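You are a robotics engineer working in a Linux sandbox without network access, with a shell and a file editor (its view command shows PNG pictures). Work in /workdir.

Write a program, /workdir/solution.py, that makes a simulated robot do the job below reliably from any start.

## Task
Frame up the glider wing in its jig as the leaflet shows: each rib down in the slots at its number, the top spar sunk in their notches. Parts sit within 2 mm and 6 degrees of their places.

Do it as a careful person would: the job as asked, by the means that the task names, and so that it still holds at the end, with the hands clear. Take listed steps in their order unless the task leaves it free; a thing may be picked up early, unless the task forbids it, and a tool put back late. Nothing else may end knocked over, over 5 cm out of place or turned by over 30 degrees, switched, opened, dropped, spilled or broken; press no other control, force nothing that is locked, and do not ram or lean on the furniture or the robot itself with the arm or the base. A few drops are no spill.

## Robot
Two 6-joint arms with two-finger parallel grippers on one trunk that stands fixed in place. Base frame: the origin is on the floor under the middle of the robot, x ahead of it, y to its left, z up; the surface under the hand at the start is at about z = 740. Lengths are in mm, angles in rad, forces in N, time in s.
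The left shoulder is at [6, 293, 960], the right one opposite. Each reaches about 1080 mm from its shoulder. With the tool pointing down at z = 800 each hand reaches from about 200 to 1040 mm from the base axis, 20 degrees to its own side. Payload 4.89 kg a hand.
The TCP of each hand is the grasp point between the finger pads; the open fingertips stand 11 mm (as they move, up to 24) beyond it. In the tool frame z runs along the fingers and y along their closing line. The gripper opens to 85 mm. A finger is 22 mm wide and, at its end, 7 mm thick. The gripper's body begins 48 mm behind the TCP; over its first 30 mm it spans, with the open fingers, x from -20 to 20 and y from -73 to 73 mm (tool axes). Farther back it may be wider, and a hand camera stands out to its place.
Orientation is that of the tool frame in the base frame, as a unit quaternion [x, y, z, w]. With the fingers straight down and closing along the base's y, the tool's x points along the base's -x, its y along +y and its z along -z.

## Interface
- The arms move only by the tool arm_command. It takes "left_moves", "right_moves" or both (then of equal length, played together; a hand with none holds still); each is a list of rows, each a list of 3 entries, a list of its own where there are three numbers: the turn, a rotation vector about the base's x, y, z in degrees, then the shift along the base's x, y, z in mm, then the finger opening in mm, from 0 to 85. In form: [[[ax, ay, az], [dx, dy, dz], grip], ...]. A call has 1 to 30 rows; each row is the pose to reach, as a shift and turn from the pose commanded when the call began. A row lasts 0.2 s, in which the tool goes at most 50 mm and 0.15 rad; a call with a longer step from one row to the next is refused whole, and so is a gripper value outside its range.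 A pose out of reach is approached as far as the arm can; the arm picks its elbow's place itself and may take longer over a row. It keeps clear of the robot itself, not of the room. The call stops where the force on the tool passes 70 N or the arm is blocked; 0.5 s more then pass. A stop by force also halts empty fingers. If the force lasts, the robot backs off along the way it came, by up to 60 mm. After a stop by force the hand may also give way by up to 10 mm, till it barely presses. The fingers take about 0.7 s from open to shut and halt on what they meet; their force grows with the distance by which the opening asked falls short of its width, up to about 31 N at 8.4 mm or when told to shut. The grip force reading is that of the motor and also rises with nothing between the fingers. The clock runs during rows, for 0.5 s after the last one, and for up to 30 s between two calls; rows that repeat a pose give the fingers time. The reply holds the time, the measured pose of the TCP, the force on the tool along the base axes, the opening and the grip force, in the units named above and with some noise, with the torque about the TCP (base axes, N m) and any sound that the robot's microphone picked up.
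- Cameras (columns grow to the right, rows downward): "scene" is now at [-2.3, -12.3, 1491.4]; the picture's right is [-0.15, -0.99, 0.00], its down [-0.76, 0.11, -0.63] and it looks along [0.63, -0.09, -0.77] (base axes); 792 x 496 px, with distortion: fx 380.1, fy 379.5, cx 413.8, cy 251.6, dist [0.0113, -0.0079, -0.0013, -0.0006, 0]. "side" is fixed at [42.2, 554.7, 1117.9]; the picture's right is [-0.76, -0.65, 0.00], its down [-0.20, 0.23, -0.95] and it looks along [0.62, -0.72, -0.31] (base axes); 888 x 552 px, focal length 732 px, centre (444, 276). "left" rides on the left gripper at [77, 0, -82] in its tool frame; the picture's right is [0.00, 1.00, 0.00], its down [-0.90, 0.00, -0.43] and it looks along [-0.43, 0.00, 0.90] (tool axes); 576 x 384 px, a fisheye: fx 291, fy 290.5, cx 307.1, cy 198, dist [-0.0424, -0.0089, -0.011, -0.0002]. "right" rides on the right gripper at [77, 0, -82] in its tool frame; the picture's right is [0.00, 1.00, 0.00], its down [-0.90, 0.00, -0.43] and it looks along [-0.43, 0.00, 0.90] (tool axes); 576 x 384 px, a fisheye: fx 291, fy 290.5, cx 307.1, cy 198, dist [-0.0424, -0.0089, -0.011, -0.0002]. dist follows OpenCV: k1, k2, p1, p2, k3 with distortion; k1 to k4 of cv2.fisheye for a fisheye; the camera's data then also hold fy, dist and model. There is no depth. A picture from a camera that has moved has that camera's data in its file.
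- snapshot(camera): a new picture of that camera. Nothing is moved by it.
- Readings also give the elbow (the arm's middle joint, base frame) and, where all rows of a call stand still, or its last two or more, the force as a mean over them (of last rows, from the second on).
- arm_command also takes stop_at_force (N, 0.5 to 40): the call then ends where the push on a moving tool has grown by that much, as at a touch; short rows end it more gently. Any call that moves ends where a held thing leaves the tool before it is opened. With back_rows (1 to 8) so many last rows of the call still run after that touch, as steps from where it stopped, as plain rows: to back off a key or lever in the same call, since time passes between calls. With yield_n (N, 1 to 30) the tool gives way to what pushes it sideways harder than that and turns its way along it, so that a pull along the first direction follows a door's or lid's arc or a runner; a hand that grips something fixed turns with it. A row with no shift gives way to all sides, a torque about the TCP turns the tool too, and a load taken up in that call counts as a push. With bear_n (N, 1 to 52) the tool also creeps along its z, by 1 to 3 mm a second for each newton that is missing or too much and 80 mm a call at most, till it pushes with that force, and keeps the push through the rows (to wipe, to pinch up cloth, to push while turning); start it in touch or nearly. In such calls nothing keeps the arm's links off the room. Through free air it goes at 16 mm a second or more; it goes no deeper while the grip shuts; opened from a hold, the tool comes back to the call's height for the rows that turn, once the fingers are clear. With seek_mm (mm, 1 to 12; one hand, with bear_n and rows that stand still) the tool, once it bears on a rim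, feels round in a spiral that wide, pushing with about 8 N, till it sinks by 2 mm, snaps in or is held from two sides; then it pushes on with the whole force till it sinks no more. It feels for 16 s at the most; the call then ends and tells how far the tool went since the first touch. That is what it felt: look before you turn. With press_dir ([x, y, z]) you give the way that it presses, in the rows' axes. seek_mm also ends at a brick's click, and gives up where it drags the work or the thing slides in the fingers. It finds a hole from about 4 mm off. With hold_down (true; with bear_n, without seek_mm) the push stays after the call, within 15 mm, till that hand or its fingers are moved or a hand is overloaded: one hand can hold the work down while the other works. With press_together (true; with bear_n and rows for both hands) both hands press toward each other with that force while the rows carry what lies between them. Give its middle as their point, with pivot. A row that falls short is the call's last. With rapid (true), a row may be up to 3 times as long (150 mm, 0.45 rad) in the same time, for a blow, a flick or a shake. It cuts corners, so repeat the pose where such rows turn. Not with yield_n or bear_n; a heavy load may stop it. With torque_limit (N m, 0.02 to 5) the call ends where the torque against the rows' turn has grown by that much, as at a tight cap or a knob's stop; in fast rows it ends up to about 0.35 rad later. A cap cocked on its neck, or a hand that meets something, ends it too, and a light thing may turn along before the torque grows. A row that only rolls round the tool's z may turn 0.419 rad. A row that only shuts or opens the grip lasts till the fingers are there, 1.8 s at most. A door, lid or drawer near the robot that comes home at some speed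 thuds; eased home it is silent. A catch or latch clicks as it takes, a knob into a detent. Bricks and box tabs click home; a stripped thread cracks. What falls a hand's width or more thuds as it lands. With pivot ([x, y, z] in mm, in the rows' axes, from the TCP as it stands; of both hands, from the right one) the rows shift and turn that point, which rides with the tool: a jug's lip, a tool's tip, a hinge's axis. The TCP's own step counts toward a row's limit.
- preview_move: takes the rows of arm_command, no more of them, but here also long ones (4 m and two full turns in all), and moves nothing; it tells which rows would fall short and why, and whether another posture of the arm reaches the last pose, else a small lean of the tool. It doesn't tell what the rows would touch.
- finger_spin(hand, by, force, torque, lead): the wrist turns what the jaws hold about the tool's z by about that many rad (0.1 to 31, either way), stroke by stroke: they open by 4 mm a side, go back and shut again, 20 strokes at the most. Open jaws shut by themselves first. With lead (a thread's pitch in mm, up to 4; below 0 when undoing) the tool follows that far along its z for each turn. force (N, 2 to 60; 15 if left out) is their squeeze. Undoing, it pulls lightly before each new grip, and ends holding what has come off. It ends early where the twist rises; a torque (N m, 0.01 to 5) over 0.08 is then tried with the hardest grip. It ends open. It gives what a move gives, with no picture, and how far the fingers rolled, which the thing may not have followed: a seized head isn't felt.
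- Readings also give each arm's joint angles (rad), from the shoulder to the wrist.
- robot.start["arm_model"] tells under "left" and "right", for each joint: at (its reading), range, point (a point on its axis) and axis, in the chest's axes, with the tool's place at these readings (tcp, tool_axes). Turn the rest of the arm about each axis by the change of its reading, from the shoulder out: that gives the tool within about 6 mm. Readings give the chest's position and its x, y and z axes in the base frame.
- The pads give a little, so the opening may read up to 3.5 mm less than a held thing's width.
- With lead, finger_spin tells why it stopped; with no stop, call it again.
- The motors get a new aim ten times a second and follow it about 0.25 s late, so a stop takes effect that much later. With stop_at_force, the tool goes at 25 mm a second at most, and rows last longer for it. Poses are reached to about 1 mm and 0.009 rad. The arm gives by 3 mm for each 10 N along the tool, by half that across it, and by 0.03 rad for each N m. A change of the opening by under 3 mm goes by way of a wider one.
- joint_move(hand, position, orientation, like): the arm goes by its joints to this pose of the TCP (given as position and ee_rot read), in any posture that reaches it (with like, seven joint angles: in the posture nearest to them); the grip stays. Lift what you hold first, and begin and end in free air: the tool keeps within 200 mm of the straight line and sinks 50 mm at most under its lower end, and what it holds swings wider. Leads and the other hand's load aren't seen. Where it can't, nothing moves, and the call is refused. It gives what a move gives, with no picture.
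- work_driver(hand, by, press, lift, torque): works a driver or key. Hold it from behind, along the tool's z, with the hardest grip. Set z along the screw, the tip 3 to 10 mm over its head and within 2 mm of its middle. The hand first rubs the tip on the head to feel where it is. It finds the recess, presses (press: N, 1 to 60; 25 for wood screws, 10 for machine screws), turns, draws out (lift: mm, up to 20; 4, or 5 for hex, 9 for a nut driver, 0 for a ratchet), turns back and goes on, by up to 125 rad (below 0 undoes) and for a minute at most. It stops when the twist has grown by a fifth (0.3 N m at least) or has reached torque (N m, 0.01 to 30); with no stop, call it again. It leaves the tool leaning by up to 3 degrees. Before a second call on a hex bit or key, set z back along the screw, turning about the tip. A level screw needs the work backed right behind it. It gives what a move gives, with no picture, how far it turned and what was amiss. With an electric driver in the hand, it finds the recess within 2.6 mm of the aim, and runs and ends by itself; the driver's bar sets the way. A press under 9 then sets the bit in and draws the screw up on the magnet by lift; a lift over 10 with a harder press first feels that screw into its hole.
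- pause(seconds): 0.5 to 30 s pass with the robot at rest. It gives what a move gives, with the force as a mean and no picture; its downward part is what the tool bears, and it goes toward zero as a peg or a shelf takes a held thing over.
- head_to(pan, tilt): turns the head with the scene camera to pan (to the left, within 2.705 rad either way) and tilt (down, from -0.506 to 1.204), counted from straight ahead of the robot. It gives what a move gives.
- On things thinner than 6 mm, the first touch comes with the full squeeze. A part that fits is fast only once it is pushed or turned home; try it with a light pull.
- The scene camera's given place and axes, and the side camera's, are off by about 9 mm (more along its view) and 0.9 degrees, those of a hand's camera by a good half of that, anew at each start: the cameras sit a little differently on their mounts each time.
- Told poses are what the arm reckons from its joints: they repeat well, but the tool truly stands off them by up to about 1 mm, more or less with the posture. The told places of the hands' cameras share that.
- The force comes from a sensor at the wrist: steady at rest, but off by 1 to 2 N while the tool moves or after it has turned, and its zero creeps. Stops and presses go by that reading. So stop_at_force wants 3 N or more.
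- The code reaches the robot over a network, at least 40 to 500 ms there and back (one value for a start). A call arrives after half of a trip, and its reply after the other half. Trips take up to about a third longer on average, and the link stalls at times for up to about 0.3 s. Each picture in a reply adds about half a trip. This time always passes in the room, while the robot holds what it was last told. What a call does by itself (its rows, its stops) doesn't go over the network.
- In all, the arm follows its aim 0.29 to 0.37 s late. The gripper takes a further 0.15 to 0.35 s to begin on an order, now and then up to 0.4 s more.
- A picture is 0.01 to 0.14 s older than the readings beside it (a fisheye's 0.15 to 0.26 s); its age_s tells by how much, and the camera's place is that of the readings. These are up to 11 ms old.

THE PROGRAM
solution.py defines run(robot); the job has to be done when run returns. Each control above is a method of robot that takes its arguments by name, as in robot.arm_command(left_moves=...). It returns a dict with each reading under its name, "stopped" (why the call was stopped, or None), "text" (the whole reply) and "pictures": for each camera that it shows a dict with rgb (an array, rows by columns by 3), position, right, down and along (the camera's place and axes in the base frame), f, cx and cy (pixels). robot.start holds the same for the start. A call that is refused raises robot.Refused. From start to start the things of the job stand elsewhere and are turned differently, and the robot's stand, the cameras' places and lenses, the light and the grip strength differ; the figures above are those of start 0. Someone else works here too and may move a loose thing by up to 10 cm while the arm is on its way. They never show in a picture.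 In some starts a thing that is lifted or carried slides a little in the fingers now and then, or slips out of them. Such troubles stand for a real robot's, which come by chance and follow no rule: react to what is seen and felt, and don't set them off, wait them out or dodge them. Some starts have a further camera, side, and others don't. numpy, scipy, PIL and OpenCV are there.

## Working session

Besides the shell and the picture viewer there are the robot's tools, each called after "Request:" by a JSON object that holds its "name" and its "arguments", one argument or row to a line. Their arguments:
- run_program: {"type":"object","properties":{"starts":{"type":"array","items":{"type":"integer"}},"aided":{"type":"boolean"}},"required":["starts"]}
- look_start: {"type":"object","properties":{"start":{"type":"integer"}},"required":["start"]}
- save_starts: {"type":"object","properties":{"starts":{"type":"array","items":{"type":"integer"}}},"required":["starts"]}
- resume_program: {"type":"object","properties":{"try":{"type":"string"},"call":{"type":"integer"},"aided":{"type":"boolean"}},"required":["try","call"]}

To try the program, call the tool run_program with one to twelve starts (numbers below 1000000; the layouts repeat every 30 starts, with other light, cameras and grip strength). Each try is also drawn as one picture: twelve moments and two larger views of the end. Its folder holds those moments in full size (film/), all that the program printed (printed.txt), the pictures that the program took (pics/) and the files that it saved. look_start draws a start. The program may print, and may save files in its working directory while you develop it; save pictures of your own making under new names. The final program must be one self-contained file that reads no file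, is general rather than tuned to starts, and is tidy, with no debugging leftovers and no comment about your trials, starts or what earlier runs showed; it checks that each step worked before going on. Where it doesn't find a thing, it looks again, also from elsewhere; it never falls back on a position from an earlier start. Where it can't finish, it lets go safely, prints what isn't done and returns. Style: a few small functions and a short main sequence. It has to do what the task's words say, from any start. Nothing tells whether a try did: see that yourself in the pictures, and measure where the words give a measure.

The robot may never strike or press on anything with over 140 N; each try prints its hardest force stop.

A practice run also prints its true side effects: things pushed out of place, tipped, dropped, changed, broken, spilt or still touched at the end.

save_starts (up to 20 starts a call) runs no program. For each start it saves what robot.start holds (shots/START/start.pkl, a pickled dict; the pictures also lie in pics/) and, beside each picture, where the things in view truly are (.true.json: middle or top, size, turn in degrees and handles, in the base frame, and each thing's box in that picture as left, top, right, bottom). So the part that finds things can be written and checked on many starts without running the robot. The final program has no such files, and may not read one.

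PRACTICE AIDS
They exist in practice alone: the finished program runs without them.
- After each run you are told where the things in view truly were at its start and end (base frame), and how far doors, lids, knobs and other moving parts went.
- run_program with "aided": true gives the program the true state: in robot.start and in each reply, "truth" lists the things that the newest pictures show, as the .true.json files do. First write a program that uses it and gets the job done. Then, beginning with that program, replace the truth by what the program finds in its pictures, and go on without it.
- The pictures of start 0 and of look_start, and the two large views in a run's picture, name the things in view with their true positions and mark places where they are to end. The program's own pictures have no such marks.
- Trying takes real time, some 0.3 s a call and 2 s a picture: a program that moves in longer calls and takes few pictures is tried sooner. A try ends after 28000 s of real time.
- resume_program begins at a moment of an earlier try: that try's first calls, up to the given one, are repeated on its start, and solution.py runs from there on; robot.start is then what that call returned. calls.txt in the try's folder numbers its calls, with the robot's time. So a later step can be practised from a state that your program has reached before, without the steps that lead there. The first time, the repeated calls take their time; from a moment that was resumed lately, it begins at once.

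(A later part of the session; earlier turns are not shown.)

```bash
cd /workdir && cat src/c_see.py src/c_zfit.py src/c_zz.py
```

```text
# ---------------------------------------------------------------- pictures

class View:
    """A picture with its camera."""

    def __init__(self, picture):
        self.rgb = np.asarray(picture["rgb"], np.float32)
        self.light = 255 * (self.rgb / 255) ** 1.4
        self.focal = np.array([picture["f"], picture.get("fy", picture["f"])])
        self.centre = np.array([picture["cx"], picture["cy"]])
        self.fisheye = picture.get("model") == "fisheye"
        self.dist = np.asarray(picture.get("dist", np.zeros(4)))[:4 if self.fisheye else 2]
        self.told = shift(*picture["position"])
        self.told[:3, :3] = Rotation.from_matrix(np.c_[picture["right"], picture["down"], picture["along"]]).as_matrix()
        self.pose = self.told
        self.hand = None

    @property
    def eye(self):
        return self.pose[:3, 3]

    def stretch(self, radius):
        return np.polyval(np.r_[self.dist[::-1], 1], np.minimum(radius, 1.25) ** 2)

    def project(self, points):
        local = (points - self.eye) @ self.pose[:3, :3]
        across = np.hypot(local[..., 0], local[..., 1]) + 1e-9
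        angle = np.arctan2(across, local[..., 2])
        radius = angle if self.fisheye else np.tan(np.minimum(angle, 1.4))
        return self.centre + self.focal * local[..., :2] * (radius * self.stretch(radius) / across)[..., None]

    def scene(self, things):
        """The things together with the camera's own gripper."""
        return [*things, (self.hand[0], self.pose @ self.hand[1])]

    def covers(self, pixels):
        inside = ((pixels > 4) & (pixels < np.array(self.rgb.shape[1::-1]) - 5)).all(-1)
        return inside & (norm(pixels - self.centre, axis=-1) < self.focal[0] * (0.96 if self.fisheye else 2))

    def unhidden(self, things):
        """0 where the picture shows the things or the camera's own fingers, 1 elsewhere."""
        mask = np.ones(self.rgb.shape[:2], np.float32)

        def blank(corners, rim):
            hull = cv2.convexHull(np.int32(self.project(corners)))
            cv2.polylines(cv2.fillConvexPoly(mask, hull, 0), [hull], True, 0, 2 * rim)

        for _, corners in self.hand[0].solids[:6] if self.hand else []:
            blank(apply(self.pose @ self.hand[1], corners), 6)
        for shape, pose in things:
            for piece in np.array_split(shape.points[shape.points[:, 0].argsort()], 6):
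                blank(apply(pose, piece), 2)
        return mask

    def sample(self, points, hiding=()):
        """The colours seen at a grid of points, and whether each is in sight."""
        pixels = np.float32(self.project(points))
        return (cv2.remap(self.rgb, pixels, None, cv2.INTER_LINEAR),
                cv2.remap(self.unhidden(hiding), pixels, None, cv2.INTER_NEAREST) * self.covers(pixels))


class Plan:
    """A map of a level plane, pieced together from the views that look down on it most steeply."""

    def __init__(self, views, centre, half_x, half_y, cell):
        x, y = np.meshgrid(np.arange(-half_x, half_x, cell), np.arange(-half_y, half_y, cell))
        self.views, self.cell, self.points = views, cell, np.dstack([x, y, 0 * x]) + centre
        colours, seen = zip(*(view.sample(self.points) for view in views))
        weights = np.array(seen) * [unit(view.eye - self.points)[..., 2] ** 60 for view in views]
        self.weights = weights / (weights.sum(0) + 1e-30)
        self.rgb = np.float32((self.weights[..., None] * colours).sum(0))
        self.warmth = np.log((self.rgb[..., 0] + 10) / (self.rgb[..., 1] + 10))

    def kernel(self, outlines, angle):
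        """Mean over the turned outlines less the mean over a rim around them."""
        flat = [apply(turn(z=angle), corners)[:, :2] / self.cell for corners in outlines]
        reach = round(8 / self.cell)
        half = np.abs(np.concatenate(flat)).max(0).astype(int) + reach + 2
        inner = np.zeros(2 * half[::-1] + 1, np.float32)
        for corners in flat:
            cv2.fillConvexPoly(inner, cv2.convexHull(np.int32((corners + half) * 16)), 1, shift=4)
        outer = cv2.dilate(inner, cv2.getStructuringElement(cv2.MORPH_ELLIPSE, (2 * reach + 1,) * 2)) - inner
        return inner / inner.sum() - outer / outer.sum()

    def without(self, likeness, things):
        """The map of likeness with the places of (shape, pose) things blanked."""
        for shape, pose in things:
            cells = (apply(pose, shape.corners) - self.points[0, 0])[:, :2] / self.cell
            cv2.fillConvexPoly(likeness, cv2.convexHull(np.int32(cells.round())), 0)
        return likeness

    def spot(self, likeness, outlines, angles, reach=np.inf):
        """Score and rough pose of outlines on a map of how much each cell looks like them."""
        found, near = [], np.uint8(norm(self.points - self.points.mean((0, 1)), axis=2) < reach)
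        for angle in angles:
            _, score, _, cell = cv2.minMaxLoc(cv2.filter2D(np.float32(likeness), -1, self.kernel(outlines, angle)), near)
            found.append((score, shift(*self.points[cell[::-1]]) @ turn(z=angle)))
        return best(found)

    def jig(self, angles=range(0, 360, 3), reach=np.inf):
        blocks = [corners for colours, corners in JIG.solids if colours is RED]
        return self.spot(np.interp(self.warmth, (0.2, 0.6), (0, 1)), blocks, angles, reach)

    def stand(self, shape, taken, angles):
        bare = self.without(np.interp(self.warmth, (-0.2, 0.05), (0, 1)), taken)
        return self.spot(bare, [corners for _, corners in shape.solids], angles)

    def leaflet(self, taken):
        """The leaflet's foot, where the green of the mat or the yellow of the table gives way to grey."""
        tint = np.log((self.rgb[..., 0] + 10) / (self.rgb[..., 2] + 10))
        grey = np.exp(-((tint - np.percentile(tint, 70) + 0.19) / 0.1) ** 2)
        return self.spot(self.without(grey, taken), [box((0, 30), (-210, 210), (0,))], range(-30, 31))

    def wood(self, taken):
        """How much each cell looks like pale wood, leaving out the things that are taken."""
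        warm = np.interp(self.warmth, (-0.1, -0.02, 0.3, 0.45), (0, 1, 1, 0))
        return self.without(warm * np.interp(self.rgb[..., 0], (90, 130), (0, 1)), taken)

    def changes(self, earlier, taken):
        """How much each cell differs from earlier views from the same places, leaving out the things that are taken."""
        total = 0
        for view, before, weight in zip(self.views, earlier, self.weights):
            (now, free), (then, _) = view.sample(self.points, taken), before.sample(self.points)
            then *= np.median(((now + 1) / (then + 1))[free > 0], axis=0)
            gap = np.maximum(now - cv2.dilate(then, None), cv2.erode(then, None) - now).max(2)
            total += weight * free * np.interp(gap, (6, 24), (0, 1))
        return total

    def bars(self, likeness, length, width, count):
        """Poses of the clearest bars on a map of likeness."""
        layers, size = np.float32(np.dstack([self.rgb, likeness])), int(np.hypot(*likeness.shape))
        side, long, found = round((width / 2 + 3.5) / self.cell), round(length / self.cell) | 1, []
        for angle in np.arange(0, 180, 400 / length):
            frame = shift(*np.array(likeness.shape[::-1]) / 2) @ turn(z=angle) @ shift(-size / 2, -size / 2)
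            turned = cv2.blur(cv2.warpAffine(layers, inv(frame)[:2, [0, 1, 3]], (size, size)), (5, 1))
            steps = [turned - np.roll(turned, k, axis=0) for k in (-side, side)]
            contrast = np.sqrt(cv2.transform(steps[0] * steps[1], np.float32([[1, 1, 1, 0]])).clip(0))
            ridge = turned[..., 3] * contrast / (contrast + 25)
            thick = round(width / 2 / self.cell) | 1
            score = 2.5 * cv2.blur(ridge, (long, thick)) - 1.5 * cv2.blur(ridge, (long + 20, thick)) * (1 + 20 / long)
            for _ in range(3):
                _, top, _, cell = cv2.minMaxLoc(score)
                found.append((top, shift(*self.points[0, 0] + self.cell * apply(frame, (*cell, 0))) @ turn(z=angle)))
                cv2.ellipse(score, (cell, (long, 3 * side), 0), 0, -1)
        chosen = []
        for top, pose in sorted(found, key=lambda bar: -bar[0]):
            if all(norm((inv(other) @ pose)[:2, 3] / (length / 3, 9)) > 1 for other in chosen):
                chosen.append(pose)
                if len(chosen) == count:
                    break
        return chosen


# ---------------------------------------------------------------- fitting models to pictures

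def entry(planes, eye, rays):
    """Where rays enter a convex solid (inf for a miss), and through which face."""
    slope = planes[:, :3] @ rays.T + 1e-12
    depth = -(planes[:, :3] @ eye + planes[:, 3])[:, None] / slope
    fronts = np.where(slope < 0, depth, 0)
    near = fronts.max(0)
    return np.where(near < np.where(slope > 0, depth, np.inf).min(0), near, np.inf), fronts.argmax(0)


def distance(things, points):
    return np.min([shape.distance(apply(inv(pose), points)) for shape, pose in things], axis=0)


def cast(things, eye, rays):
    """Depth and expected colour along each ray; the colour is nan where no thing is met."""
    depth, colour = np.full(len(rays), 1e4), np.full((len(rays), 3), np.nan)
    for shape, pose in things:
        origin, local = apply(inv(pose), eye), rays @ pose[:3, :3]
        near = np.flatnonzero(entry(shape.bounds, origin, local)[0] < depth)
        for paints, planes in zip(shape.paints, shape.planes if len(near) else []):
            reach, face = entry(planes, origin, local[near])
            hit = (reach > 0) & (reach < depth[near])
            upward = np.clip(1.3 * planes[face[hit], :3] @ pose[2, :3], 0, 1)[:, None]
            depth[near[hit]] = reach[hit]
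            colour[near[hit]] = upward * paints[face[hit], 0] + (1 - upward) * paints[face[hit], 1]
    return depth, colour


class Outline:
    """The edge points of a shape that a view should show, with the colour step expected across each."""

    def __init__(self, view, shape, pose, others, margin=1.8):
        points, tangents = apply(pose, shape.points), shape.tangents @ pose[:3, :3].T
        rays, scene = unit(points - view.eye), view.scene([(shape, pose), *others])
        index = np.flatnonzero(view.covers(view.project(points)) & (np.abs((rays * tangents).sum(1)) < 0.93))
        index = index[cast(scene, view.eye, rays[index])[0] > norm(points[index] - view.eye, axis=1) - 0.3]
        across = unit(np.cross(rays[index], tangents[index])) * margin / view.focal[0]
        probes = rays[index] + np.array([-1, -0.25, 0.25, 1])[:, None, None] * across
        depth, colour = cast(scene, view.eye, probes.reshape(-1, 3))
        depth, colour = depth.reshape(4, -1), colour.reshape(4, -1, 3)
        steps = norm(np.diff(np.where(np.isnan(colour), MAT[0], colour), axis=0), axis=2)
        steps = np.maximum(steps, 36.0 * (np.abs(np.diff(depth, axis=0)) > [[25], [4], [25]]))
        clean = (steps[1] > 35) & (np.maximum(steps[0], steps[2]) < 0.45 * steps[1])
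        self.view, self.colours = view, colour[1:3, clean]
        self.points, self.tangents = shape.points[index[clean]], shape.tangents[index[clean]]

    def profiles(self, pose, offsets):
        """Strength of the picture's edges across each point, and how well their colour steps agree."""
        pixels = self.view.project(apply(pose, self.points))
        along = unit(self.view.project(apply(pose, self.points + 0.1 * self.tangents)) - pixels)
        normals = along[:, ::-1] * [-1, 1]
        grid = pixels[:, None] + offsets[:, None] * normals[:, None]
        light = sum(cv2.remap(self.view.light, np.float32(grid + k * along[:, None]), None, cv2.INTER_CUBIC)
                    for k in (-0.6, 0.6)) / 2
        slope = ndimage.gaussian_filter1d(light, 2.5, axis=1, order=1) * 4
        seen = 255 * (np.maximum(light, 0) / 255) ** (1 / 1.4)
        colours = np.where(np.isnan(self.colours), seen[:, [0, -1]].transpose(1, 0, 2), self.colours)
        step = colours[1] - colours[0]
        step /= np.maximum(norm(step, axis=1, keepdims=True), 80)
        agreement = np.clip(1.2 - norm(step, axis=1)[:, None] + (unit(slope) * step[:, None]).sum(2), 0, 1)
        return pixels, normals, norm(slope, axis=2), agreement

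    def match(self, pose, reach):
        """Find each point's edge within reach pixels of where the pose puts it."""
        offsets = np.arange(-reach - 2, reach + 2.01, 0.25)
        pixels, self.normals, strength, agreement = self.profiles(pose, offsets)
        peaks = (strength >= ndimage.maximum_filter1d(strength, 3, axis=1)) & (np.abs(offsets) <= reach)
        merit = peaks * strength * agreement
        best, rows = (merit * np.exp(-0.5 * (offsets / reach) ** 2)).argmax(1), np.arange(len(pixels))
        before, peak, after = (strength[rows, best + k] for k in (-1, 0, 1))
        exact = offsets[best] + np.clip(0.125 * (before - after) / np.minimum(before - 2 * peak + after, -1e-6), -1, 1)
        self.found = pixels + exact[:, None] * self.normals
        self.trust = np.clip((merit[rows, best] - 2) / 5, 0, 1)

    def misses(self, pose):
        return ((self.view.project(apply(pose, self.points)) - self.found) * self.normals).sum(1)


def outlines(views, shape, pose, others, margin=1.8):
    made = [Outline(view, shape, pose, others, margin) for view in views]
    return [outline for outline in made if len(outline.points)]


def solve(misses, trust, start, spread, tolerance):
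    """Robust least squares for a change that is expected to be zero within its spread."""
    change = np.array(start, float)
    base = misses(change)
    slopes = np.array([misses(change + 0.01 * axis) - base for axis in np.eye(len(change))]).T / 0.01
    prior = np.diag(1 / np.square(spread))
    for _ in range(8):
        miss = base + slopes @ (change - start)
        weighted = slopes.T * trust / (1 + (miss / tolerance) ** 2)
        change -= np.linalg.solve(weighted @ slopes + prior, weighted @ miss + prior @ change)
    return change


LOOSE = (10, 10, 10, 10, 10, 10)


def fit(views, shape, guess, others=(), reaches=(5, 3, 2, 1.5), spread=LOOSE):
    """The pose near the guess at which the shape's edges lie on those in the views."""
    change = np.zeros(6)
    for reach in reaches:
        pose = guess @ from_vector(change)
        seen = outlines(views, shape, pose, others, 1.8 if reach < 4 else 0.6)
        for outline in seen:
            outline.match(pose, reach)
        if seen:
            change = solve(lambda c: np.concatenate([o.misses(guess @ from_vector(c)) for o in seen]),
                           np.concatenate([o.trust for o in seen]), change, spread, reach / 4)
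    return guess @ from_vector(change)


def share_seen(seen, pose):
    """The share of the edges that should show and do; the short cross edges count as much as the long ones."""
    if sum(len(outline.points) for outline in seen) < 12:
        return 0.0
    for outline in seen:
        outline.match(pose, 2.5)
    hits = np.concatenate([o.trust * np.exp(-o.misses(pose) ** 2) for o in seen])
    lengthwise = np.concatenate([np.abs(o.tangents[:, 0]) > 0.8 for o in seen])
    return np.sqrt(np.prod([(hits[group].sum() + 1.5) / (group.sum() + 5) for group in (lengthwise, ~lengthwise)]))


def support(views, shape, pose, others=(), margin=1.8):
    return share_seen(outlines(views, shape, pose, others, margin), pose)


def fit_sliding(views, shape, guess, others, travel, spread):
    """Support and pose of a long shape that may lie up to travel farther along than guessed."""
    pose = fit(views, shape, guess, others, (7, 4, 2.5), spread)
    seen = outlines(views, shape, pose, others)
    if share_seen(seen, pose) > 0.12:
        slide = max(np.arange(-travel, travel + 1, 2), key=lambda x: share_seen(seen, pose @ shift(x)))
        pose = fit(views, shape, pose @ shift(slide), others, (3, 2, 1.5), spread)
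    return support(views, shape, pose, others), pose


def camera_in_jig(view, jig, others=(), reaches=(5, 3, 2, 1.5), spread=(2, 2, 1, 0.02, 0.02, 0.2)):
    """The camera's pose in the jig's frame, from the picture; None if the jig's edges do not fit."""
    seen_at = fit([view], JIG, jig, others, reaches, spread)
    return inv(seen_at) @ view.pose if support([view], JIG, seen_at, others) > 0.45 else None


def hand_eye(told, in_jig):
    """The camera's mounting error and the jig's pose that reconcile told and seen camera poses."""
    rough = levelled(told[0] @ inv(in_jig[0]))

    def misses(x):
        gaps = [to_vector(inv(rough @ from_vector(x[6:]) @ seen) @ pose @ from_vector(x[:6]))
                for pose, seen in zip(told, in_jig)]
        return np.r_[(np.array(gaps) * [1, 1, 1, 4, 4, 4]).ravel(), 0.03 * x[:3]]

    x = least_squares(misses, np.zeros(12), loss="cauchy", f_scale=2).x
    return from_vector(x[:6]), rough @ from_vector(x[6:])


def lying(bar, length, plan, things, table_z):
    """The pose of a bar seen on the plan, lowered along the lines of sight till it rests on something."""
    ends = apply(bar, [(-length / 2, 0, 0), (length / 2, 0, 0)])
    eyes = np.array([min((view.eye for view in plan.views), key=lambda eye: norm(eye - end)) for end in ends])
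    along, slopes = np.linspace(-0.5, 0.5, 60), np.linspace(-70, 70, 141)
    for _ in range(2):
        sky = ends.mean(0) + (0, 0, 5000)
        rays = unit(np.linspace(*ends, len(along)) - sky)
        ground = np.maximum(sky[2] + cast(things, sky, rays)[0] * rays[:, 2], table_z)
        middles = (ground - np.outer(slopes, along)).max(1)
        heights = middles.min() + slopes[middles.argmin()] * along[[0, -1]]
        ends = eyes + (ends - eyes) * ((heights + 6 - eyes[:, 2]) / (ends - eyes)[:, 2])[:, None]
    x, y, z = unit(ends[1] - ends[0])
    return shift(*ends.mean(0) - (0, 0, 6)) @ turn(z=np.degrees(np.arctan2(y, x))) @ turn(y=-np.degrees(np.arcsin(z)))
```

```bash
cd /workdir && cat src/d_arm.py src/e_bench.py
```

```text
# ---------------------------------------------------------------- arms

def yaw_and_lean(tool):
    """Split the tool's attitude into a turn about the vertical and a lean away from it."""
    axis = np.cross([0, 0, -1], tool[:3, 2])
    lean = unit(axis) * np.degrees(np.arctan2(norm(axis), -tool[2, 2]))
    return (heading(turn(*-lean) @ tool @ DOWN) + 165) % 360 - 165, lean


def path(origin, goal, step=45):
    """Tool poses on the way to the goal; the wrist never turns through its end stop."""
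    (yaw0, lean0), (yaw1, lean1) = yaw_and_lean(origin), yaw_and_lean(goal)
    start, end = np.r_[origin[:3, 3], lean0, yaw0], np.r_[goal[:3, 3], lean1, yaw1]
    way = end - start
    count = int(max(norm(way[:3]) / step, (norm(way[3:6]) + abs(way[6])) / 8)) + 1
    return [from_vector(v[:6]) @ turn(z=v[6]) @ DOWN for v in np.linspace(start, end, count + 1)[1:]] + [goal]


MOUNT = shift(77, 0, -82) @ turn(y=-25.5) @ turn(z=90)


def camera_at(frame, lean):
    """The tool pose with its camera at the frame's origin; a lean of 25 makes it look down the frame's z."""
    return frame @ turn(y=lean) @ DOWN @ shift(*-MOUNT[:3, 3])


class Arm:
    """One arm; both share the newest readings."""

    def __init__(self, robot, side, readings):
        self.robot, self.side, self.readings = robot, side, readings
        self.base = np.add(readings["chest position"], readings["arm_model"][side]["point"][0])
        self.opening = 85.0
        self.mount_error = np.eye(4)
        self.frame = np.eye(4)  # corrects the poses that the arm reckons from its joints
        self.play = np.zeros(3)  # between the tool's place as told with a picture and as read
        self.load, self.in_hand = None, None

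    def read(self, name):
        return np.array(self.readings[f"{self.side}_{name}"], float)

    @property
    def pose(self):
        attitude = Rotation.from_quat(self.read("ee_rot")).as_rotvec(degrees=True)
        return self.frame @ shift(*self.read("position") + self.play) @ turn(*attitude)

    @property
    def width(self):
        return float(self.read("gripper_width"))

    @property
    def solid(self):
        return gripper_shape(round(self.width)), self.pose

    def reaches(self, tool):
        wrist = apply(tool, (0, 0, -240))
        return norm(wrist - self.base) < 895 and -120 < yaw_and_lean(tool)[0] < (150 if self.side == "right" else 100)

    def bulk(self, tool):
        """Points on the gripper and on its load, with the tool at this pose."""
        points = gripper_shape(round(max(self.width, self.opening))).points
        if self.load:
            points = np.r_[points, apply(self.in_hand, self.load.shape.points)]
        return apply(tool, points)

    def check_load(self):
        if self.load and self.width < 1.2:
            self.load.pose, self.load = None, None
            raise Trouble("it slipped out of the fingers")

    def follow(self, poses, **options):
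        """Go through the poses; tell whether nothing stopped the arm."""
        origin, *poses = inv(self.frame) @ [self.pose, *poses]
        for first in range(0, len(poses), 30):
            steps = [offset(pose, origin) for pose in poses[first:first + 30]]
            rows = [[step[3:].tolist(), step[:3].tolist(), float(self.opening)] for step in steps]
            self.readings.update(self.robot.arm_command(**{f"{self.side}_moves": rows}, **options))
            self.check_load()
            if self.readings["stopped"]:
                return False
            origin = poses[first + len(rows) - 1]
        return True

    def move(self, goal, step=45, **options):
        return self.follow(path(self.pose, goal, step), **options)

    def feel(self, goal, force=6):
        """Move slowly till the goal or a touch."""
        self.move(goal, 5, stop_at_force=force)

    def grip(self, opening):
        self.opening = opening
        self.follow([self.pose] * 3)

    def look(self):
        view = View(self.robot.snapshot(camera=self.side)["pictures"][self.side])
        self.play = (view.told @ inv(MOUNT))[:3, 3] - self.read("position")
        view.pose = self.frame @ view.told @ self.mount_error
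        view.hand = gripper_shape(round(self.width)), inv(MOUNT @ self.mount_error)
        return view


# ---------------------------------------------------------------- the bench

class Bench:
    """The two arms and what is known of the things on the table."""

    def __init__(self, robot):
        self.robot = robot
        readings = dict(robot.start)
        self.left, self.right = self.arms = [Arm(robot, side, readings) for side in ("left", "right")]
        self.parts = wing_parts()
        self.jig = shift(z=TABLE_Z + BED_HEIGHT)
        self.fixtures, self.leaflets = [], []
        self.first_views, self.first_places = [], []

    @property
    def table(self):
        return self.jig @ shift(z=-BED_HEIGHT)

    @property
    def racks(self):
        return [pose for shape, pose in self.fixtures if shape is RACK]

    def loose(self, but=None):
        lying_about = [part for part in self.parts if part not in (but, self.left.load, self.right.load)]
        return [(part.shape, part.pose) for part in lying_about if part.pose is not None]

    def things(self, but=None):
        return self.fixtures + self.leaflets + self.loose(but)

    def clear(self, arm, tool, margin=14):
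        return not self.fixtures or distance(self.things(), arm.bulk(tool)).min() > margin

    def travel(self, arm, goal):
        """Go up, across and down to the goal, high enough for the hand and its load to clear everything."""
        if norm(offset(arm.pose, goal)) < 3 and abs(arm.width - arm.opening) < 3:
            return
        for height in range(100, 400, 30):
            start, end = (shift(z=max(0, self.table[2, 3] + height - p[2, 3])) @ p for p in (arm.pose, goal))
            if all(self.clear(arm, pose) for pose in path(start, end)):
                break
        if not arm.follow(path(arm.pose, start) + path(start, end) + path(end, goal, 30)):
            self.check_loads()
            raise Trouble(f"the {arm.side} arm was stopped on its way")

    def check_loads(self):
        for arm in self.arms:
            if arm.load:
                arm.grip(0)

    def make_way(self, arm, tool):
        """Park the other arm unless it is well clear on its own side."""
        other = self.left if arm is self.right else self.right
        if np.sign(other.base[1]) * (other.pose - tool)[1, 3] < 250 or other is self.right:
            self.park(other)

    def look_from(self, arm, tool):
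        self.make_way(arm, tool)
        arm.opening = 85
        while not self.clear(arm, tool):
            tool = shift(x=-10, z=15) @ tool
        self.travel(arm, tool)
        return arm.look()

    def park(self, arm):
        side = np.sign(arm.base[1])
        self.travel(arm, shift(*arm.base + (300, 0, 60)) @ turn(z=-30 * side) @ turn(y=-25) @ DOWN)


# ---------------------------------------------------------------- finding things

def glimpse_jig(robot):
    """The jig's rough pose, from the head camera."""
    for pan in (None, 0.0, -0.5, 0.5):
        if pan is not None:
            robot.head_to(pan=pan, tilt=0.9)
        view = View(robot.snapshot(camera="scene")["pictures"]["scene"])
        score, pose = Plan([view], (650, 0, TABLE_Z + BED_HEIGHT), 450, 750, 3).jig()
        if score > 0.1:
            yield pose


def recognise_jig(view, rough):
    """The camera's pose in the frame of the jig, which is only roughly known."""
    pose = Plan([view], rough[:3, 3], 220, 220, 1.5).jig(heading(rough) + np.arange(-6, 7, 2), 90)[1]
    return camera_in_jig(view, pose, reaches=(8, 6, 4, 3, 2, 1.5), spread=(5, 5, 5, 1, 1, 2))


def calibrate(bench, arm, rough):
    """Look at the jig from several sides to learn how the arm's camera sits; tell where the arm finds the jig."""
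    told, seen = [], []
    for yaw, roll, height in ((0, 0, 190), (90, 0, 120), (0, 30, 120), (0, -30, 120), (-90, 0, 120), (-45, 20, 150)):
        view = bench.look_from(arm, shift(*rough[:3, 3] + (0, 0, height)) @ turn(z=yaw) @ turn(x=roll) @ DOWN)
        in_jig = recognise_jig(view, rough)
        if in_jig is not None:
            told, seen, rough = [*told, view.told], [*seen, in_jig], levelled(view.told @ inv(in_jig))
        if len(told) == 5:
            break
    if len(told) < 4:
        return None
    arm.mount_error, jig = hand_eye(told, seen)
    note('jig', arm.side, len(told), to_vector(jig), to_vector(arm.mount_error))
    return jig


def find_jig(bench):
    """Find the jig, and make both arms agree on where it stands."""
    bench.park(bench.left)
    for rough in glimpse_jig(bench.robot):
        by_right = calibrate(bench, bench.right, rough)
        if by_right is not None:
            bench.jig = levelled(by_right)
            by_left = calibrate(bench, bench.left, bench.jig)
            if by_left is not None:
                bench.right.frame, bench.left.frame = bench.jig @ inv(by_right), bench.jig @ inv(by_left)
                bench.fixtures = [(JIG, bench.jig)]
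                return
    raise Trouble("the jig is not to be seen")


def sweep(bench, x=0, height=320):
    """Pictures of the whole work area from above."""
    bench.park(bench.left)
    spots = [apply(bench.table, (x, y, height)) for y in np.linspace(-310, 310, 6)]
    return [bench.look_from(bench.right, camera_at(shift(*spot) @ turn(z=-90), 25)) for spot in spots]


def find_fixtures(bench, views):
    """Find the leaflet, the rack of ribs and the rests under the strips."""
    earlier, bench.fixtures = bench.fixtures, bench.fixtures[:1]
    plan = Plan(views, apply(bench.table, (0, 0, 11)), 330, 480, 2)
    for shape in (RACK, RESTS):
        rough = [plan.stand(shape, bench.fixtures, range(first, first + 60, 3))[1] for first in (-30, 30, 90)]
        poses = [fit(views, shape, pose, bench.fixtures, (10, 8, 5, 3, 2), (8, 8, 1, 0.02, 0.02, 3)) for pose in rough]
        poses += [pose for known, pose in earlier if known is shape]
        score, pose = best((support(views, shape, pose, bench.things()), pose) for pose in poses)
        note('stand', *[support(views, shape, pose, bench.things()) for pose in poses])
        if score > 0.3:
            bench.fixtures.append((shape, pose))
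    score, pose = Plan(views, apply(bench.table, (100, 0, 0)), 330, 500, 3).leaflet(bench.fixtures)
    bench.leaflets = [(LEAFLET, pose)] if score > 0.25 else []
    note('fixtures', score, *[to_vector(inv(bench.jig) @ p)[[0, 1, 2, 5]] for _, p in bench.things()[1:4]])


def refit(bench, part, views, guess, travel):
    """Support and pose of a part near a guess; it counts against a pose that it floats or is sunk into something."""
    others, spread = bench.things(part), (5, 3, 3, 3 if part.is_rib else 0.3, 2, 2)
    score, pose = fit_sliding(views, part.shape, guess, others, travel, spread)
    score = min(score, support(views, part.shape, pose, others, 0.6) + 0.05)
    points = apply(pose, part.shape.points)
    gap = min(distance(others, points).min(), points[:, 2].min() - bench.table[2, 3])
    sunk = np.mean(distance(others, points + (0, 0, 1.5)) < -1.2)
    return score - sunk - np.interp(gap, (-8, -2, 3, 12), (0.4, 0, 0, 0.25)), pose


def identify(bench, part, views, frame):
    """Support and pose of the part in the best of the ways in which it can lie along a frame; upright is likeliest."""
    found = []
    for roll, end in product(part.rolls, (0,) if part.shape is SPAR else (0, 180)):
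        score, pose = refit(bench, part, views, frame @ turn(z=end) @ part.rolled(roll), part.length / 5 + 10)
        found.append((score - 0.03 * bool(roll), pose))
    return best(found)


def untwist(bench, part, views, score, pose):
    """Try whether the part fits better when tipped a little, as where it lies across an edge."""
    tipped = [refit(bench, part, views, pose @ part.twist(angle), 2) for angle in (-24, -12, 12, 24)]
    return best([(score, pose), *((score - 0.05, pose) for score, pose in tipped)])


def in_rack(bench, part, views):
    """Support and pose of a rib in each slot of the rack."""
    others = bench.things(part)
    for rack, slot in product(bench.racks, RACK_SLOTS):
        ways = [rack @ shift(slot, 0, -6) @ turn(z=end) @ part.rolled(0) for end in (90, -90)]
        poses = [fit(views, part.shape, guess, others, (5, 3, 1.5), (2, 1, 0.5, 0.5, 0.2, 0.3)) for guess in ways]
        yield best((support(views, part.shape, pose, others), pose) for pose in poses)


def on_table(bench, part, views, earlier=()):
    """Support and pose of the part on each bar of wood that the views show, or each that is new since earlier ones."""
    plan = Plan(views, apply(bench.table, (0, 0, 16)), 360, 480, 1.5)
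    likeness = plan.changes(earlier, bench.first_places + bench.loose(part)) if earlier else plan.wood(bench.loose(part))
    for bar in plan.bars(plan.without(likeness, bench.leaflets), part.length, 15 if part.is_rib else part.width, 4):
        frame = lying(bar, part.length, plan, bench.things(part), bench.table[2, 3])
        nearest = sorted(views, key=lambda view: norm(view.eye - frame[:3, 3]))[:3]
        yield identify(bench, part, nearest, frame)


def survey(bench):
    """Find where everything lies."""
    views = bench.first_views = sweep(bench)
    find_fixtures(bench, views)
    leading, bottom, trailing, *ribs, top = bench.parts
    for part in (bottom, top, trailing, leading):
        score, pose = best(on_table(bench, part, views))
        part.pose = pose if score > 0.35 else None
        note(part.name, score, pose=pose, part=part)
    for rack in bench.racks:
        views = close_looks(bench, rack @ turn(z=90))
        matches = [list(in_rack(bench, part, views)) for part in ribs]
        scores = np.array([[score for score, _ in row] for row in matches])
        note('rack', '\n' + str(scores.round(2)))
        for rib, slot in zip(*linear_sum_assignment(scores, maximize=True)):
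            ribs[rib].pose = matches[rib][slot][1] if scores[rib, slot] > 0.4 else None
            note(ribs[rib].name, scores[rib, slot], pose=matches[rib][slot][1], part=ribs[rib])
    bench.first_places = bench.loose()


def close_looks(bench, frame):
    """Two pictures of what lies along the frame's x, one from either side."""
    yaw = (heading(frame) + 70) % 180 - 70
    frame = shift(*frame[:3, 3]) @ turn(z=yaw)
    return [bench.look_from(bench.right, camera_at(frame @ turn(x=roll) @ shift(-45, 0, 215), 12)) for roll in (-24, 24)]


def mistaken(bench, part, views, score, pose):
    """Whether what looks like this rib is another one, which fits better or is known to lie there."""
    for other in bench.parts:
        if part.is_rib and other.is_rib and other is not part:
            rival, place = refit(bench, other, views, pose, 14)
            known = other.pose is not None and misfit(other, place).max() < 3
            if rival > score + (-0.1 if known else 0.08):
                return True
    return False


def confirm(bench, part, guess):
    """Look closely where the part is thought to lie; tell its support and pose."""
    frame = guess @ inv(part.rolled(roll_of(guess)))
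    views = close_looks(bench, frame)
    found = [refit(bench, part, views, guess, 30), identify(bench, part, views, frame)]
    score, pose = untwist(bench, part, views, *best(found))
    note('confirm', part.name, score, pose=pose, part=part, views=views)
    return 0 if mistaken(bench, part, views, score, pose) else score, pose


def guesses(bench, part):
    """Rounds of places to look for a part: where it was, then wherever fresh pictures of the table suggest."""
    yield [] if part.pose is None else [part.pose]
    for x, height in ((0, 320), (-90, 280), (40, 300)):
        views = sweep(bench, x, height)
        find_fixtures(bench, views)
        found = [*on_table(bench, part, views), *(on_table(bench, part, views, bench.first_views) if x == 0 else [])]
        if part.is_rib and bench.racks:
            found.append(best(in_rack(bench, part, views)))
        places = []
        for score, pose in sorted(found, key=lambda match: -match[0]):
            note('guess', score, pose=pose, part=part)
            if score > 0.25 and all(norm(apply(pose, part.middle) - apply(other, part.middle)) > 15 for other in places):
                places.append(pose)
        yield places[:3]


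def locate(bench, part):
    """Find the part; the longer the search has taken, the less clearly it needs to show."""
    found = [(0, None)]
    for needed, places in zip((0.55, 0.48, 0.42, 0.36), guesses(bench, part)):
        for place in places:
            if best(found)[0] < 0.6:
                found.append(confirm(bench, part, place))
        if best(found)[0] > needed:
            part.pose = best(found)[1]
            return
    part.pose = None
    raise Trouble("it is not to be seen")
```

```bash
cd /workdir && cat src/f_work.py src/z_dev.py exp_drop.py
```

```text
# ---------------------------------------------------------------- picking up

# The tool's pose in the part's frame, the part's width there, the opening beforehand and the way from its middle.
Grip = namedtuple("Grip", "pose width opening along")


def grips(part, pose, rolls=(0, 90, -90, 180), leans=(0, -12, 12, -24, 24), near=0, within=0.45):
    """Ways to grip the part as it lies, best first: deep, wide open, upright and near the wanted spot."""
    def cost(choice):
        roll, lean, along, depth, slack = choice
        upright = abs(lean) / 4 + tilt(roll, lean) / 5 + 2 * bool(roll)
        return upright + abs(along - near) / 8 + 1.5 * depth - slack + 6 * sum(abs(along - x) < 25 for x in part.missed)

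    def tilt(roll, lean):
        return abs((lying_roll - roll + lean + 180) % 360 - 180)

    lying_roll, spots = roll_of(pose), [x for x in range(-120, 121, 10) if abs(x) <= within * part.length]
    for roll, lean, along, depth, slack in sorted(product(rolls, leans, spots, (-3, 0, 2.5), (12, 7, 4)), key=cost):
        if tilt(roll, lean) > 48:
            continue
        section = apply(turn(x=roll), part.shape.points[abs(part.shape.points[:, 0] - part.middle[0] - along) < 11])
        low, high = section.min(0), section.max(0)
        tip = part.tip_z + depth + 3 if not roll else low[2] + depth
        if tip < high[2] - 10 or tip <= low[2] + 0.5:
            width = high[1] - low[1]
            frame = turn(x=-roll) @ shift(part.middle[0] + along, low[1] + width / 2, tip) @ turn(x=lean)
            for end in (0, 180):
                yield Grip(frame @ turn(z=end) @ shift(z=fingertip(width)) @ DOWN, width, round(width + slack), along)


def feasible(bench, arm, part, pose, grip):
    """Whether the arm reaches this grip on the part at this pose, with room for its open fingers."""
    if not arm.reaches(pose @ grip.pose):
        return False
    points = apply(shift(z=3) @ pose @ grip.pose, gripper_shape(grip.opening).points)
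    return points[:, 2].min() > bench.table[2, 3] + 1.5 and distance(bench.things(part), points).min() > 1.5


def fitting_grips(bench, part):
    """The grips with which the right hand can put the part in its place."""
    home = bench.jig @ part.home
    return (grip for grip in grips(part, home, (0,), (0,), within=0.25) if feasible(bench, bench.right, part, home, grip))


def first_feasible(bench, arm, part, choices):
    return next((grip for grip in choices if feasible(bench, arm, part, part.pose, grip)), None)


def close_on(bench, arm, part, grip):
    """From just short of the grip, check that the part is still there, go in and close the fingers."""
    views, others = [arm.look()], bench.things(part) + [other.solid for other in bench.arms if other.load]
    across = np.abs(grip.pose[:3, :3])
    spread = np.r_[across @ (0.1, 1, 0.02), across @ (0.02, 0.02, 0.5)]
    pose = fit(views, part.shape, part.pose, others, (7, 5, 3, 2, 1.5), spread)
    note('pick', arm.side, support(views, part.shape, pose, others), 'grip', to_vector(grip.pose @ DOWN), grip.width, grip.opening, pose=pose, part=part, views=views)
    if support(views, part.shape, pose, others) < 0.25:
        raise Trouble("it has been moved")
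    part.pose, tool = pose, pose @ grip.pose
    arm.move(tool @ shift(z=-22), 15)
    arm.feel(tool @ shift(z=4 if abs(roll_of(pose)) > 45 else 0.5))
    depth = (inv(tool) @ arm.pose)[2, 3]
    if depth > -4:
        arm.grip(0)
        note('width', arm.width, offset(arm.pose, tool))
        if abs(arm.width - grip.width) < 0.3 * grip.width + 0.5:
            arm.load, arm.in_hand = part, inv(grip.pose @ shift(z=depth))
            return
        arm.grip(grip.opening)
    arm.move(tool @ shift(z=-40), 10)
    part.missed.append(grip.along)
    raise Trouble("the fingers did not get hold of it")


def pick(bench, arm, part, grip):
    bench.make_way(arm, part.pose @ grip.pose)
    arm.opening = grip.opening
    bench.travel(arm, part.pose @ grip.pose @ shift(z=-45))
    close_on(bench, arm, part, grip)
    arm.move(shift(z=35) @ arm.pose, 10)


def let_go(arm, retreat=35):
    part, arm.load = arm.load, None
    part.pose = arm.pose @ arm.in_hand
    arm.grip(arm.width + 8)
    arm.move(arm.pose @ shift(z=-retreat), retreat / 4)


def lay_out(bench, arm):
    """Put the held part down in the open in front of the jig, where both hands reach it."""
    part = arm.load
    tool = turn(z=90 if yaw_and_lean(arm.pose)[0] > 0 else -90) @ DOWN
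    corners = apply(tool @ arm.in_hand, part.shape.corners)
    tool = shift(*-corners.mean(0)[:2], -corners[:, 2].min()) @ tool
    tools = [bench.table @ shift(x, y) @ tool for x in (-103, -150, -200) for y in (70, -40)]
    tool = next((tool for tool in tools if bench.clear(arm, tool, 8)), tools[-1])
    bench.park(bench.left if arm is bench.right else bench.right)
    bench.travel(arm, shift(z=30) @ tool)
    arm.feel(shift(z=-5) @ tool, 4)
    let_go(arm)


def grip_beside(bench, part, held):
    """A grip for fitting the part that keeps clear of the fingers that hold it."""
    return next((grip for grip in fitting_grips(bench, part) if abs(grip.along - held.along) >= 30), None)


def hand_over(bench, part, held):
    """Pass a part that lay on its side or back from the left hand to the right, which grips it from above."""
    left, right = bench.arms
    grip, roll = grip_beside(bench, part, held), roll_of(DOWN @ left.in_hand)
    pose = shift(360 + abs(roll), -20, 1000) @ turn(z=-50 if roll > 0 else 130) @ turn(x=roll / 2) @ shift(*-part.middle)
    bench.travel(left, pose @ held.pose)
    note('present', roll, offset(left.pose @ left.in_hand, pose), left.read('joint angles'))
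    views, right.opening = [], 85
    for side in (-45, 45):
        bench.travel(right, pose @ grip.pose @ shift(0, side, -115))
        views.append(right.look())
    guesses = [left.pose @ left.in_hand @ part.twist(angle) for angle in (0, -20, 20)]
    score, part.pose = best(fit_sliding(views, part.shape, guess, [left.solid], 10, LOOSE) for guess in guesses)
    note('offered', score, to_vector(inv(guesses[0]) @ part.pose), pose=part.pose, part=part, views=views)
    right.opening = grip.opening + 8
    try:
        right.move(part.pose @ grip.pose @ shift(z=-45), 25)
        close_on(bench, right, part, grip._replace(opening=right.opening))
        note('taken', right.read('joint angles'), right.read('force'))
        let_go(left, 100)
    finally:
        right.move(right.pose @ shift(z=-80), 25)
    bench.park(left)


def take(bench, part):
    """Get the part into the right hand, held so that it can go into its place; or lay it out for that."""
    left, right = bench.arms
    if abs(roll_of(part.pose)) < 45:
        grip = first_feasible(bench, right, part, fitting_grips(bench, part))
        if grip:
            return pick(bench, right, part, grip)
    elif apply(part.pose, part.middle)[1] > bench.jig[1, 3] - 200:
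        sideways = grips(part, part.pose, (90, -90, 180), near=-25)
        grip = first_feasible(bench, left, part, (grip for grip in sideways if abs(grip.along) >= 20))
        if grip and grip_beside(bench, part, grip):
            pick(bench, left, part, grip)
            return hand_over(bench, part, grip)
    for arm in (right, left):
        grip = first_feasible(bench, arm, part, grips(part, part.pose))
        if grip:
            pick(bench, arm, part, grip)
            return lay_out(bench, arm)
    raise Trouble("neither hand can grip it where it lies")


# ---------------------------------------------------------------- fitting

def observe(bench, part):
    """Bring the left hand's camera to where it sees the part's place from the side."""
    frame = shift(*apply(bench.jig @ part.home, part.middle)) @ turn(z=-72 if part.is_rib else -30)
    bench.left.opening = 85
    bench.travel(bench.left, camera_at(frame @ shift(-260, 0, 170), -30))


def look_at_jig(bench, part):
    """Pictures from both hands, placed by the jig that they show, and the things around the part."""
    hand = bench.right
    views = [hand.look(), bench.left.look()]
    others = [*bench.things(part), hand.solid]
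    for view in views:
        in_jig = camera_in_jig(view, bench.jig, [*others, (part.shape, part.pose)])
        if in_jig is not None:
            view.pose = bench.jig @ in_jig
        else:
            note('no jig')
    return views, others


def watch(bench, part):
    """Measure where the held part is."""
    hand = bench.right
    hand.check_load()
    part.pose = hand.pose @ hand.in_hand
    views, others = look_at_jig(bench, part)
    tool = views[0].pose @ views[0].hand[1]
    score, part.pose = fit_sliding(views, part.shape, tool @ hand.in_hand, others, 16, (3, 0.4, 2, 0.02, 2, 0.15))
    note('watch', score, 'home', to_vector(inv(bench.jig @ part.home) @ part.pose), 'slid', to_vector(inv(tool @ hand.in_hand) @ part.pose), views=views, part=part, shown=part.pose)
    hand.in_hand = inv(tool) @ part.pose


def target(bench, part):
    """The part's place, allowing for where the parts that guide it have come to lie."""
    home = bench.jig @ part.home
    leading, spar, trailing = (other.pose @ inv(bench.jig @ other.home) for other in bench.parts[:3])
    if part is bench.parts[-1]:
        moved = to_vector(inv(home) @ spar @ home)
        return home @ shift(y=moved[1]) @ turn(z=moved[5])
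    if part.is_rib:
        nose, notch, tail = ((inv(home) @ moved @ home)[:3, 3] for moved in (leading, spar, trailing))
        slant = (tail[1] - nose[1]) / part.length
        return home @ shift(notch[0], nose[1] - NOSE_X * slant) @ turn(z=np.degrees(slant))
    return home


def misfit(part, place):
    """The farthest that an end of the part is from that of its place: along, across and up."""
    ends = part.middle + np.outer((-0.5, 0.5), (part.length, 0, 0))
    return np.abs(apply(inv(place) @ part.pose, ends) - ends).max(0)


def line_up(bench, part, place, tolerance):
    """Move the held part to a place in the air, by sight."""
    hand = bench.right
    for _ in range(5):
        if (misfit(part, place) < tolerance).all():
            return
        hand.feel(place @ inv(part.pose) @ hand.pose)
        watch(bench, part)


def lower(bench, part, place):
    """Lower the held part into its guides; a rib's nose is drawn into its slot on the way."""
    hand = bench.right
    poses, holding = [hand.pose], inv(part.pose) @ hand.pose
    for point in [(0.9, 0, 10.5), (-0.7, 0, 9), (-0.4, 0, -0.5)] if part.is_rib else [(0, 0, -0.5)]:
        poses += path(poses[-1], place @ shift(*point) @ holding, 2)
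    hand.follow(poses[1:], stop_at_force=8)
    note('force', hand.read('force'))
    watch(bench, part)


def insert(bench, part):
    """Carry the held part over its place, set it into its guides and let go."""
    hand, place = bench.right, target(bench, part)
    note('target', to_vector(inv(bench.jig @ part.home) @ place))
    if hand.pose[1, 3] < place[1, 3] - 100:
        observe(bench, part)
    bench.travel(hand, place @ shift(z=part.entry + 8 + part.length / 20) @ inv(hand.in_hand))
    observe(bench, part)
    watch(bench, part)
    over = place @ shift(0.9 * part.is_rib, 0, part.entry + 2.5)
    for _ in range(3):
        line_up(bench, part, over, (0.8, 0.7, 1.5))
        lower(bench, part, place)
        if misfit(part, place)[2] < 2.5:
            break
        hand.move(shift(z=over[2, 3] - part.pose[2, 3]) @ hand.pose, 5)
        watch(bench, part)
    else:
        lower(bench, part, place)
    if part is bench.parts[-1]:
        line_up(bench, part, place @ shift(z=0.5), (0.7, 1.5, 2))
    let_go(hand)


def in_place(bench, part):
    return part.pose is not None and abs(roll_of(part.pose)) < 6 and misfit(part, bench.jig @ part.home).max() < 1.6


def seated(bench, part):
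    """Look whether the part that was just let go sits in its place."""
    home = bench.jig @ part.home
    views, others = look_at_jig(bench, part)
    poses = [fit(views, part.shape, guess, others, spread=(1, 1, 1, 0.1, 0.5, 0.3)) for guess in (home, part.pose)]
    score, part.pose = best((support(views, part.shape, pose, others), pose) for pose in poses)
    note('seated', score, to_vector(inv(home) @ part.pose), misfit(part, home), views=views, part=part, pose=part.pose)
    return score > 0.4 and in_place(bench, part)


def install(bench, part):
    for _ in range(7):
        try:
            bench.check_loads()
            for arm in bench.arms:
                if arm.load:
                    lay_out(bench, arm)
            locate(bench, part)
            if in_place(bench, part):
                return
            take(bench, part)
            if bench.right.load:
                insert(bench, part)
                if seated(bench, part):
                    return
        except Trouble as trouble:
            print(f"{part.name}: {trouble}")
            if 'to be seen' in str(trouble): break
    raise Trouble(f"the {part.name} could not be fitted")


def run(robot):
    bench = Bench(robot)
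    try:
        find_jig(bench)
        survey(bench)
        for part in bench.parts:
            install(bench, part)
    except Trouble as trouble:
        print(f"Not done: {trouble}.")
    bench.park(bench.left)
    bench.park(bench.right)


# ---- development recorder
import pickle as _pk, time as _tm, traceback as _tb
_run = run
NOTES = []
class _Rec:
    def __init__(s, robot):
        s._r = robot; s.start = robot.start; s.Refused = robot.Refused; s.log = [('start', {}, robot.start)]
    def __getattr__(s, name):
        def call(**kw):
            r = getattr(s._r, name)(**kw); s.log.append((name, kw, r))
            extra = [l for l in r['text'].split('\n') if l and l != 'taken' and not l.startswith(('t:', 'left_', 'right_', 'left joints', 'right joints', 'chest', 'head'))]
            extra = [l for l in extra if not l.startswith('stops so far') and 'joint 3 at its end' not in l]
            if extra and name != 'preview_move': _out(f'  [{len(s.log)-1}] ' + ' | '.join(extra).replace('the force on the tool changed by as much as was asked; the commanded pose now lies on the row\'s line, as far along as the tool got','touch')[:230])
            return r
        return call
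def _out(s):
    _F.write(s + '\n'); _F.flush()
_print = print
def print(*a):
    _out('>> ' + ' '.join(map(str, a))); _print(*a)
def _fmt(x):
    if isinstance(x, np.ndarray): return '[' + ' '.join(f'{v:.1f}' for v in x.ravel()) + ']'
    return f'{x:.2f}' if isinstance(x, (float, np.floating)) else str(x)
def note(*a, pose=None, part=None, views=(), shown=None):
    s = ' '.join(map(_fmt, a))
    if pose is not None:
        c = apply(pose, part.middle); s += f' @{_fmt(c)} h{heading(pose):.0f} r{roll_of(pose):.0f}'
        key = 'rib' if part.is_rib else 'spar' if 'spar' in part.name else part.name
        T = [t for t in REC.log[-1][2].get('truth', []) if key in t['name'] and (not part.is_rib or abs(max(t['size']) - part.length) < 4 or t['size'][2] < 18)]
        if T:
            t = min(T, key=lambda t: norm(t['centre'] - c)); s += f" err{_fmt(c - t['centre'])} y{t['yaw']:.0f} t{t['tilt']}"
    _out(f'{len(REC.log)-1} ' + s)
    if len(views): NOTES.append((len(REC.log)-1, a[0], part.name, pose if shown is None else shown, [(v.told, v.pose, v.hand[1]) for v in views], [(p.name, p.pose) for p in BENCH.parts], [p for _, p in BENCH.fixtures + BENCH.leaflets]))
_Bench = Bench
def Bench(robot):
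    global BENCH
    BENCH = _Bench(robot); return BENCH
def run(robot):
    global REC, _F
    _F = open('notes.txt', 'w')
    REC = _Rec(robot); t = _tm.process_time()
    try: _run(REC)
    except Exception: print(_tb.format_exc())
    _pk.dump(REC.log, open('log.pkl', 'wb')); _pk.dump(NOTES, open('notes.pkl', 'wb'))
    print('cpu', round(_tm.process_time() - t), 'calls', len(REC.log), 'pics', sum(l[0] == 'snapshot' for l in REC.log))


import random
_DONE = set()
_watch, _install, _travel = watch, install, Bench.travel
def _drop(bench):
    h = bench.right; part = h.load; _DONE.add(part.name); h.load = None; h.grip(h.width + 5); h.load = part; note('DROP', part.name, h.pose[:3, 3]); h.grip(0)
def watch(bench, part):
    if part.name in HOVER and part.name not in _DONE: _drop(bench)
    _watch(bench, part)
def _trav(bench, arm, goal):
    if arm is bench.right and arm.load and arm.load.name in MID and arm.load.name not in _DONE:
        p = path(arm.pose, goal); p = p[random.randrange(len(p))].copy(); p[2, 3] = 840
        _travel(bench, arm, p); _drop(bench)
    _travel(bench, arm, goal)
Bench.travel = _trav
_n = [f'rib {k}' for k in range(1, 7)]; random.seed(); random.shuffle(_n)
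HOVER, MID = _n[:1], _n[1:3] + [random.choice(['leading edge', 'trailing edge', 'top spar', 'bottom spar'])]
```

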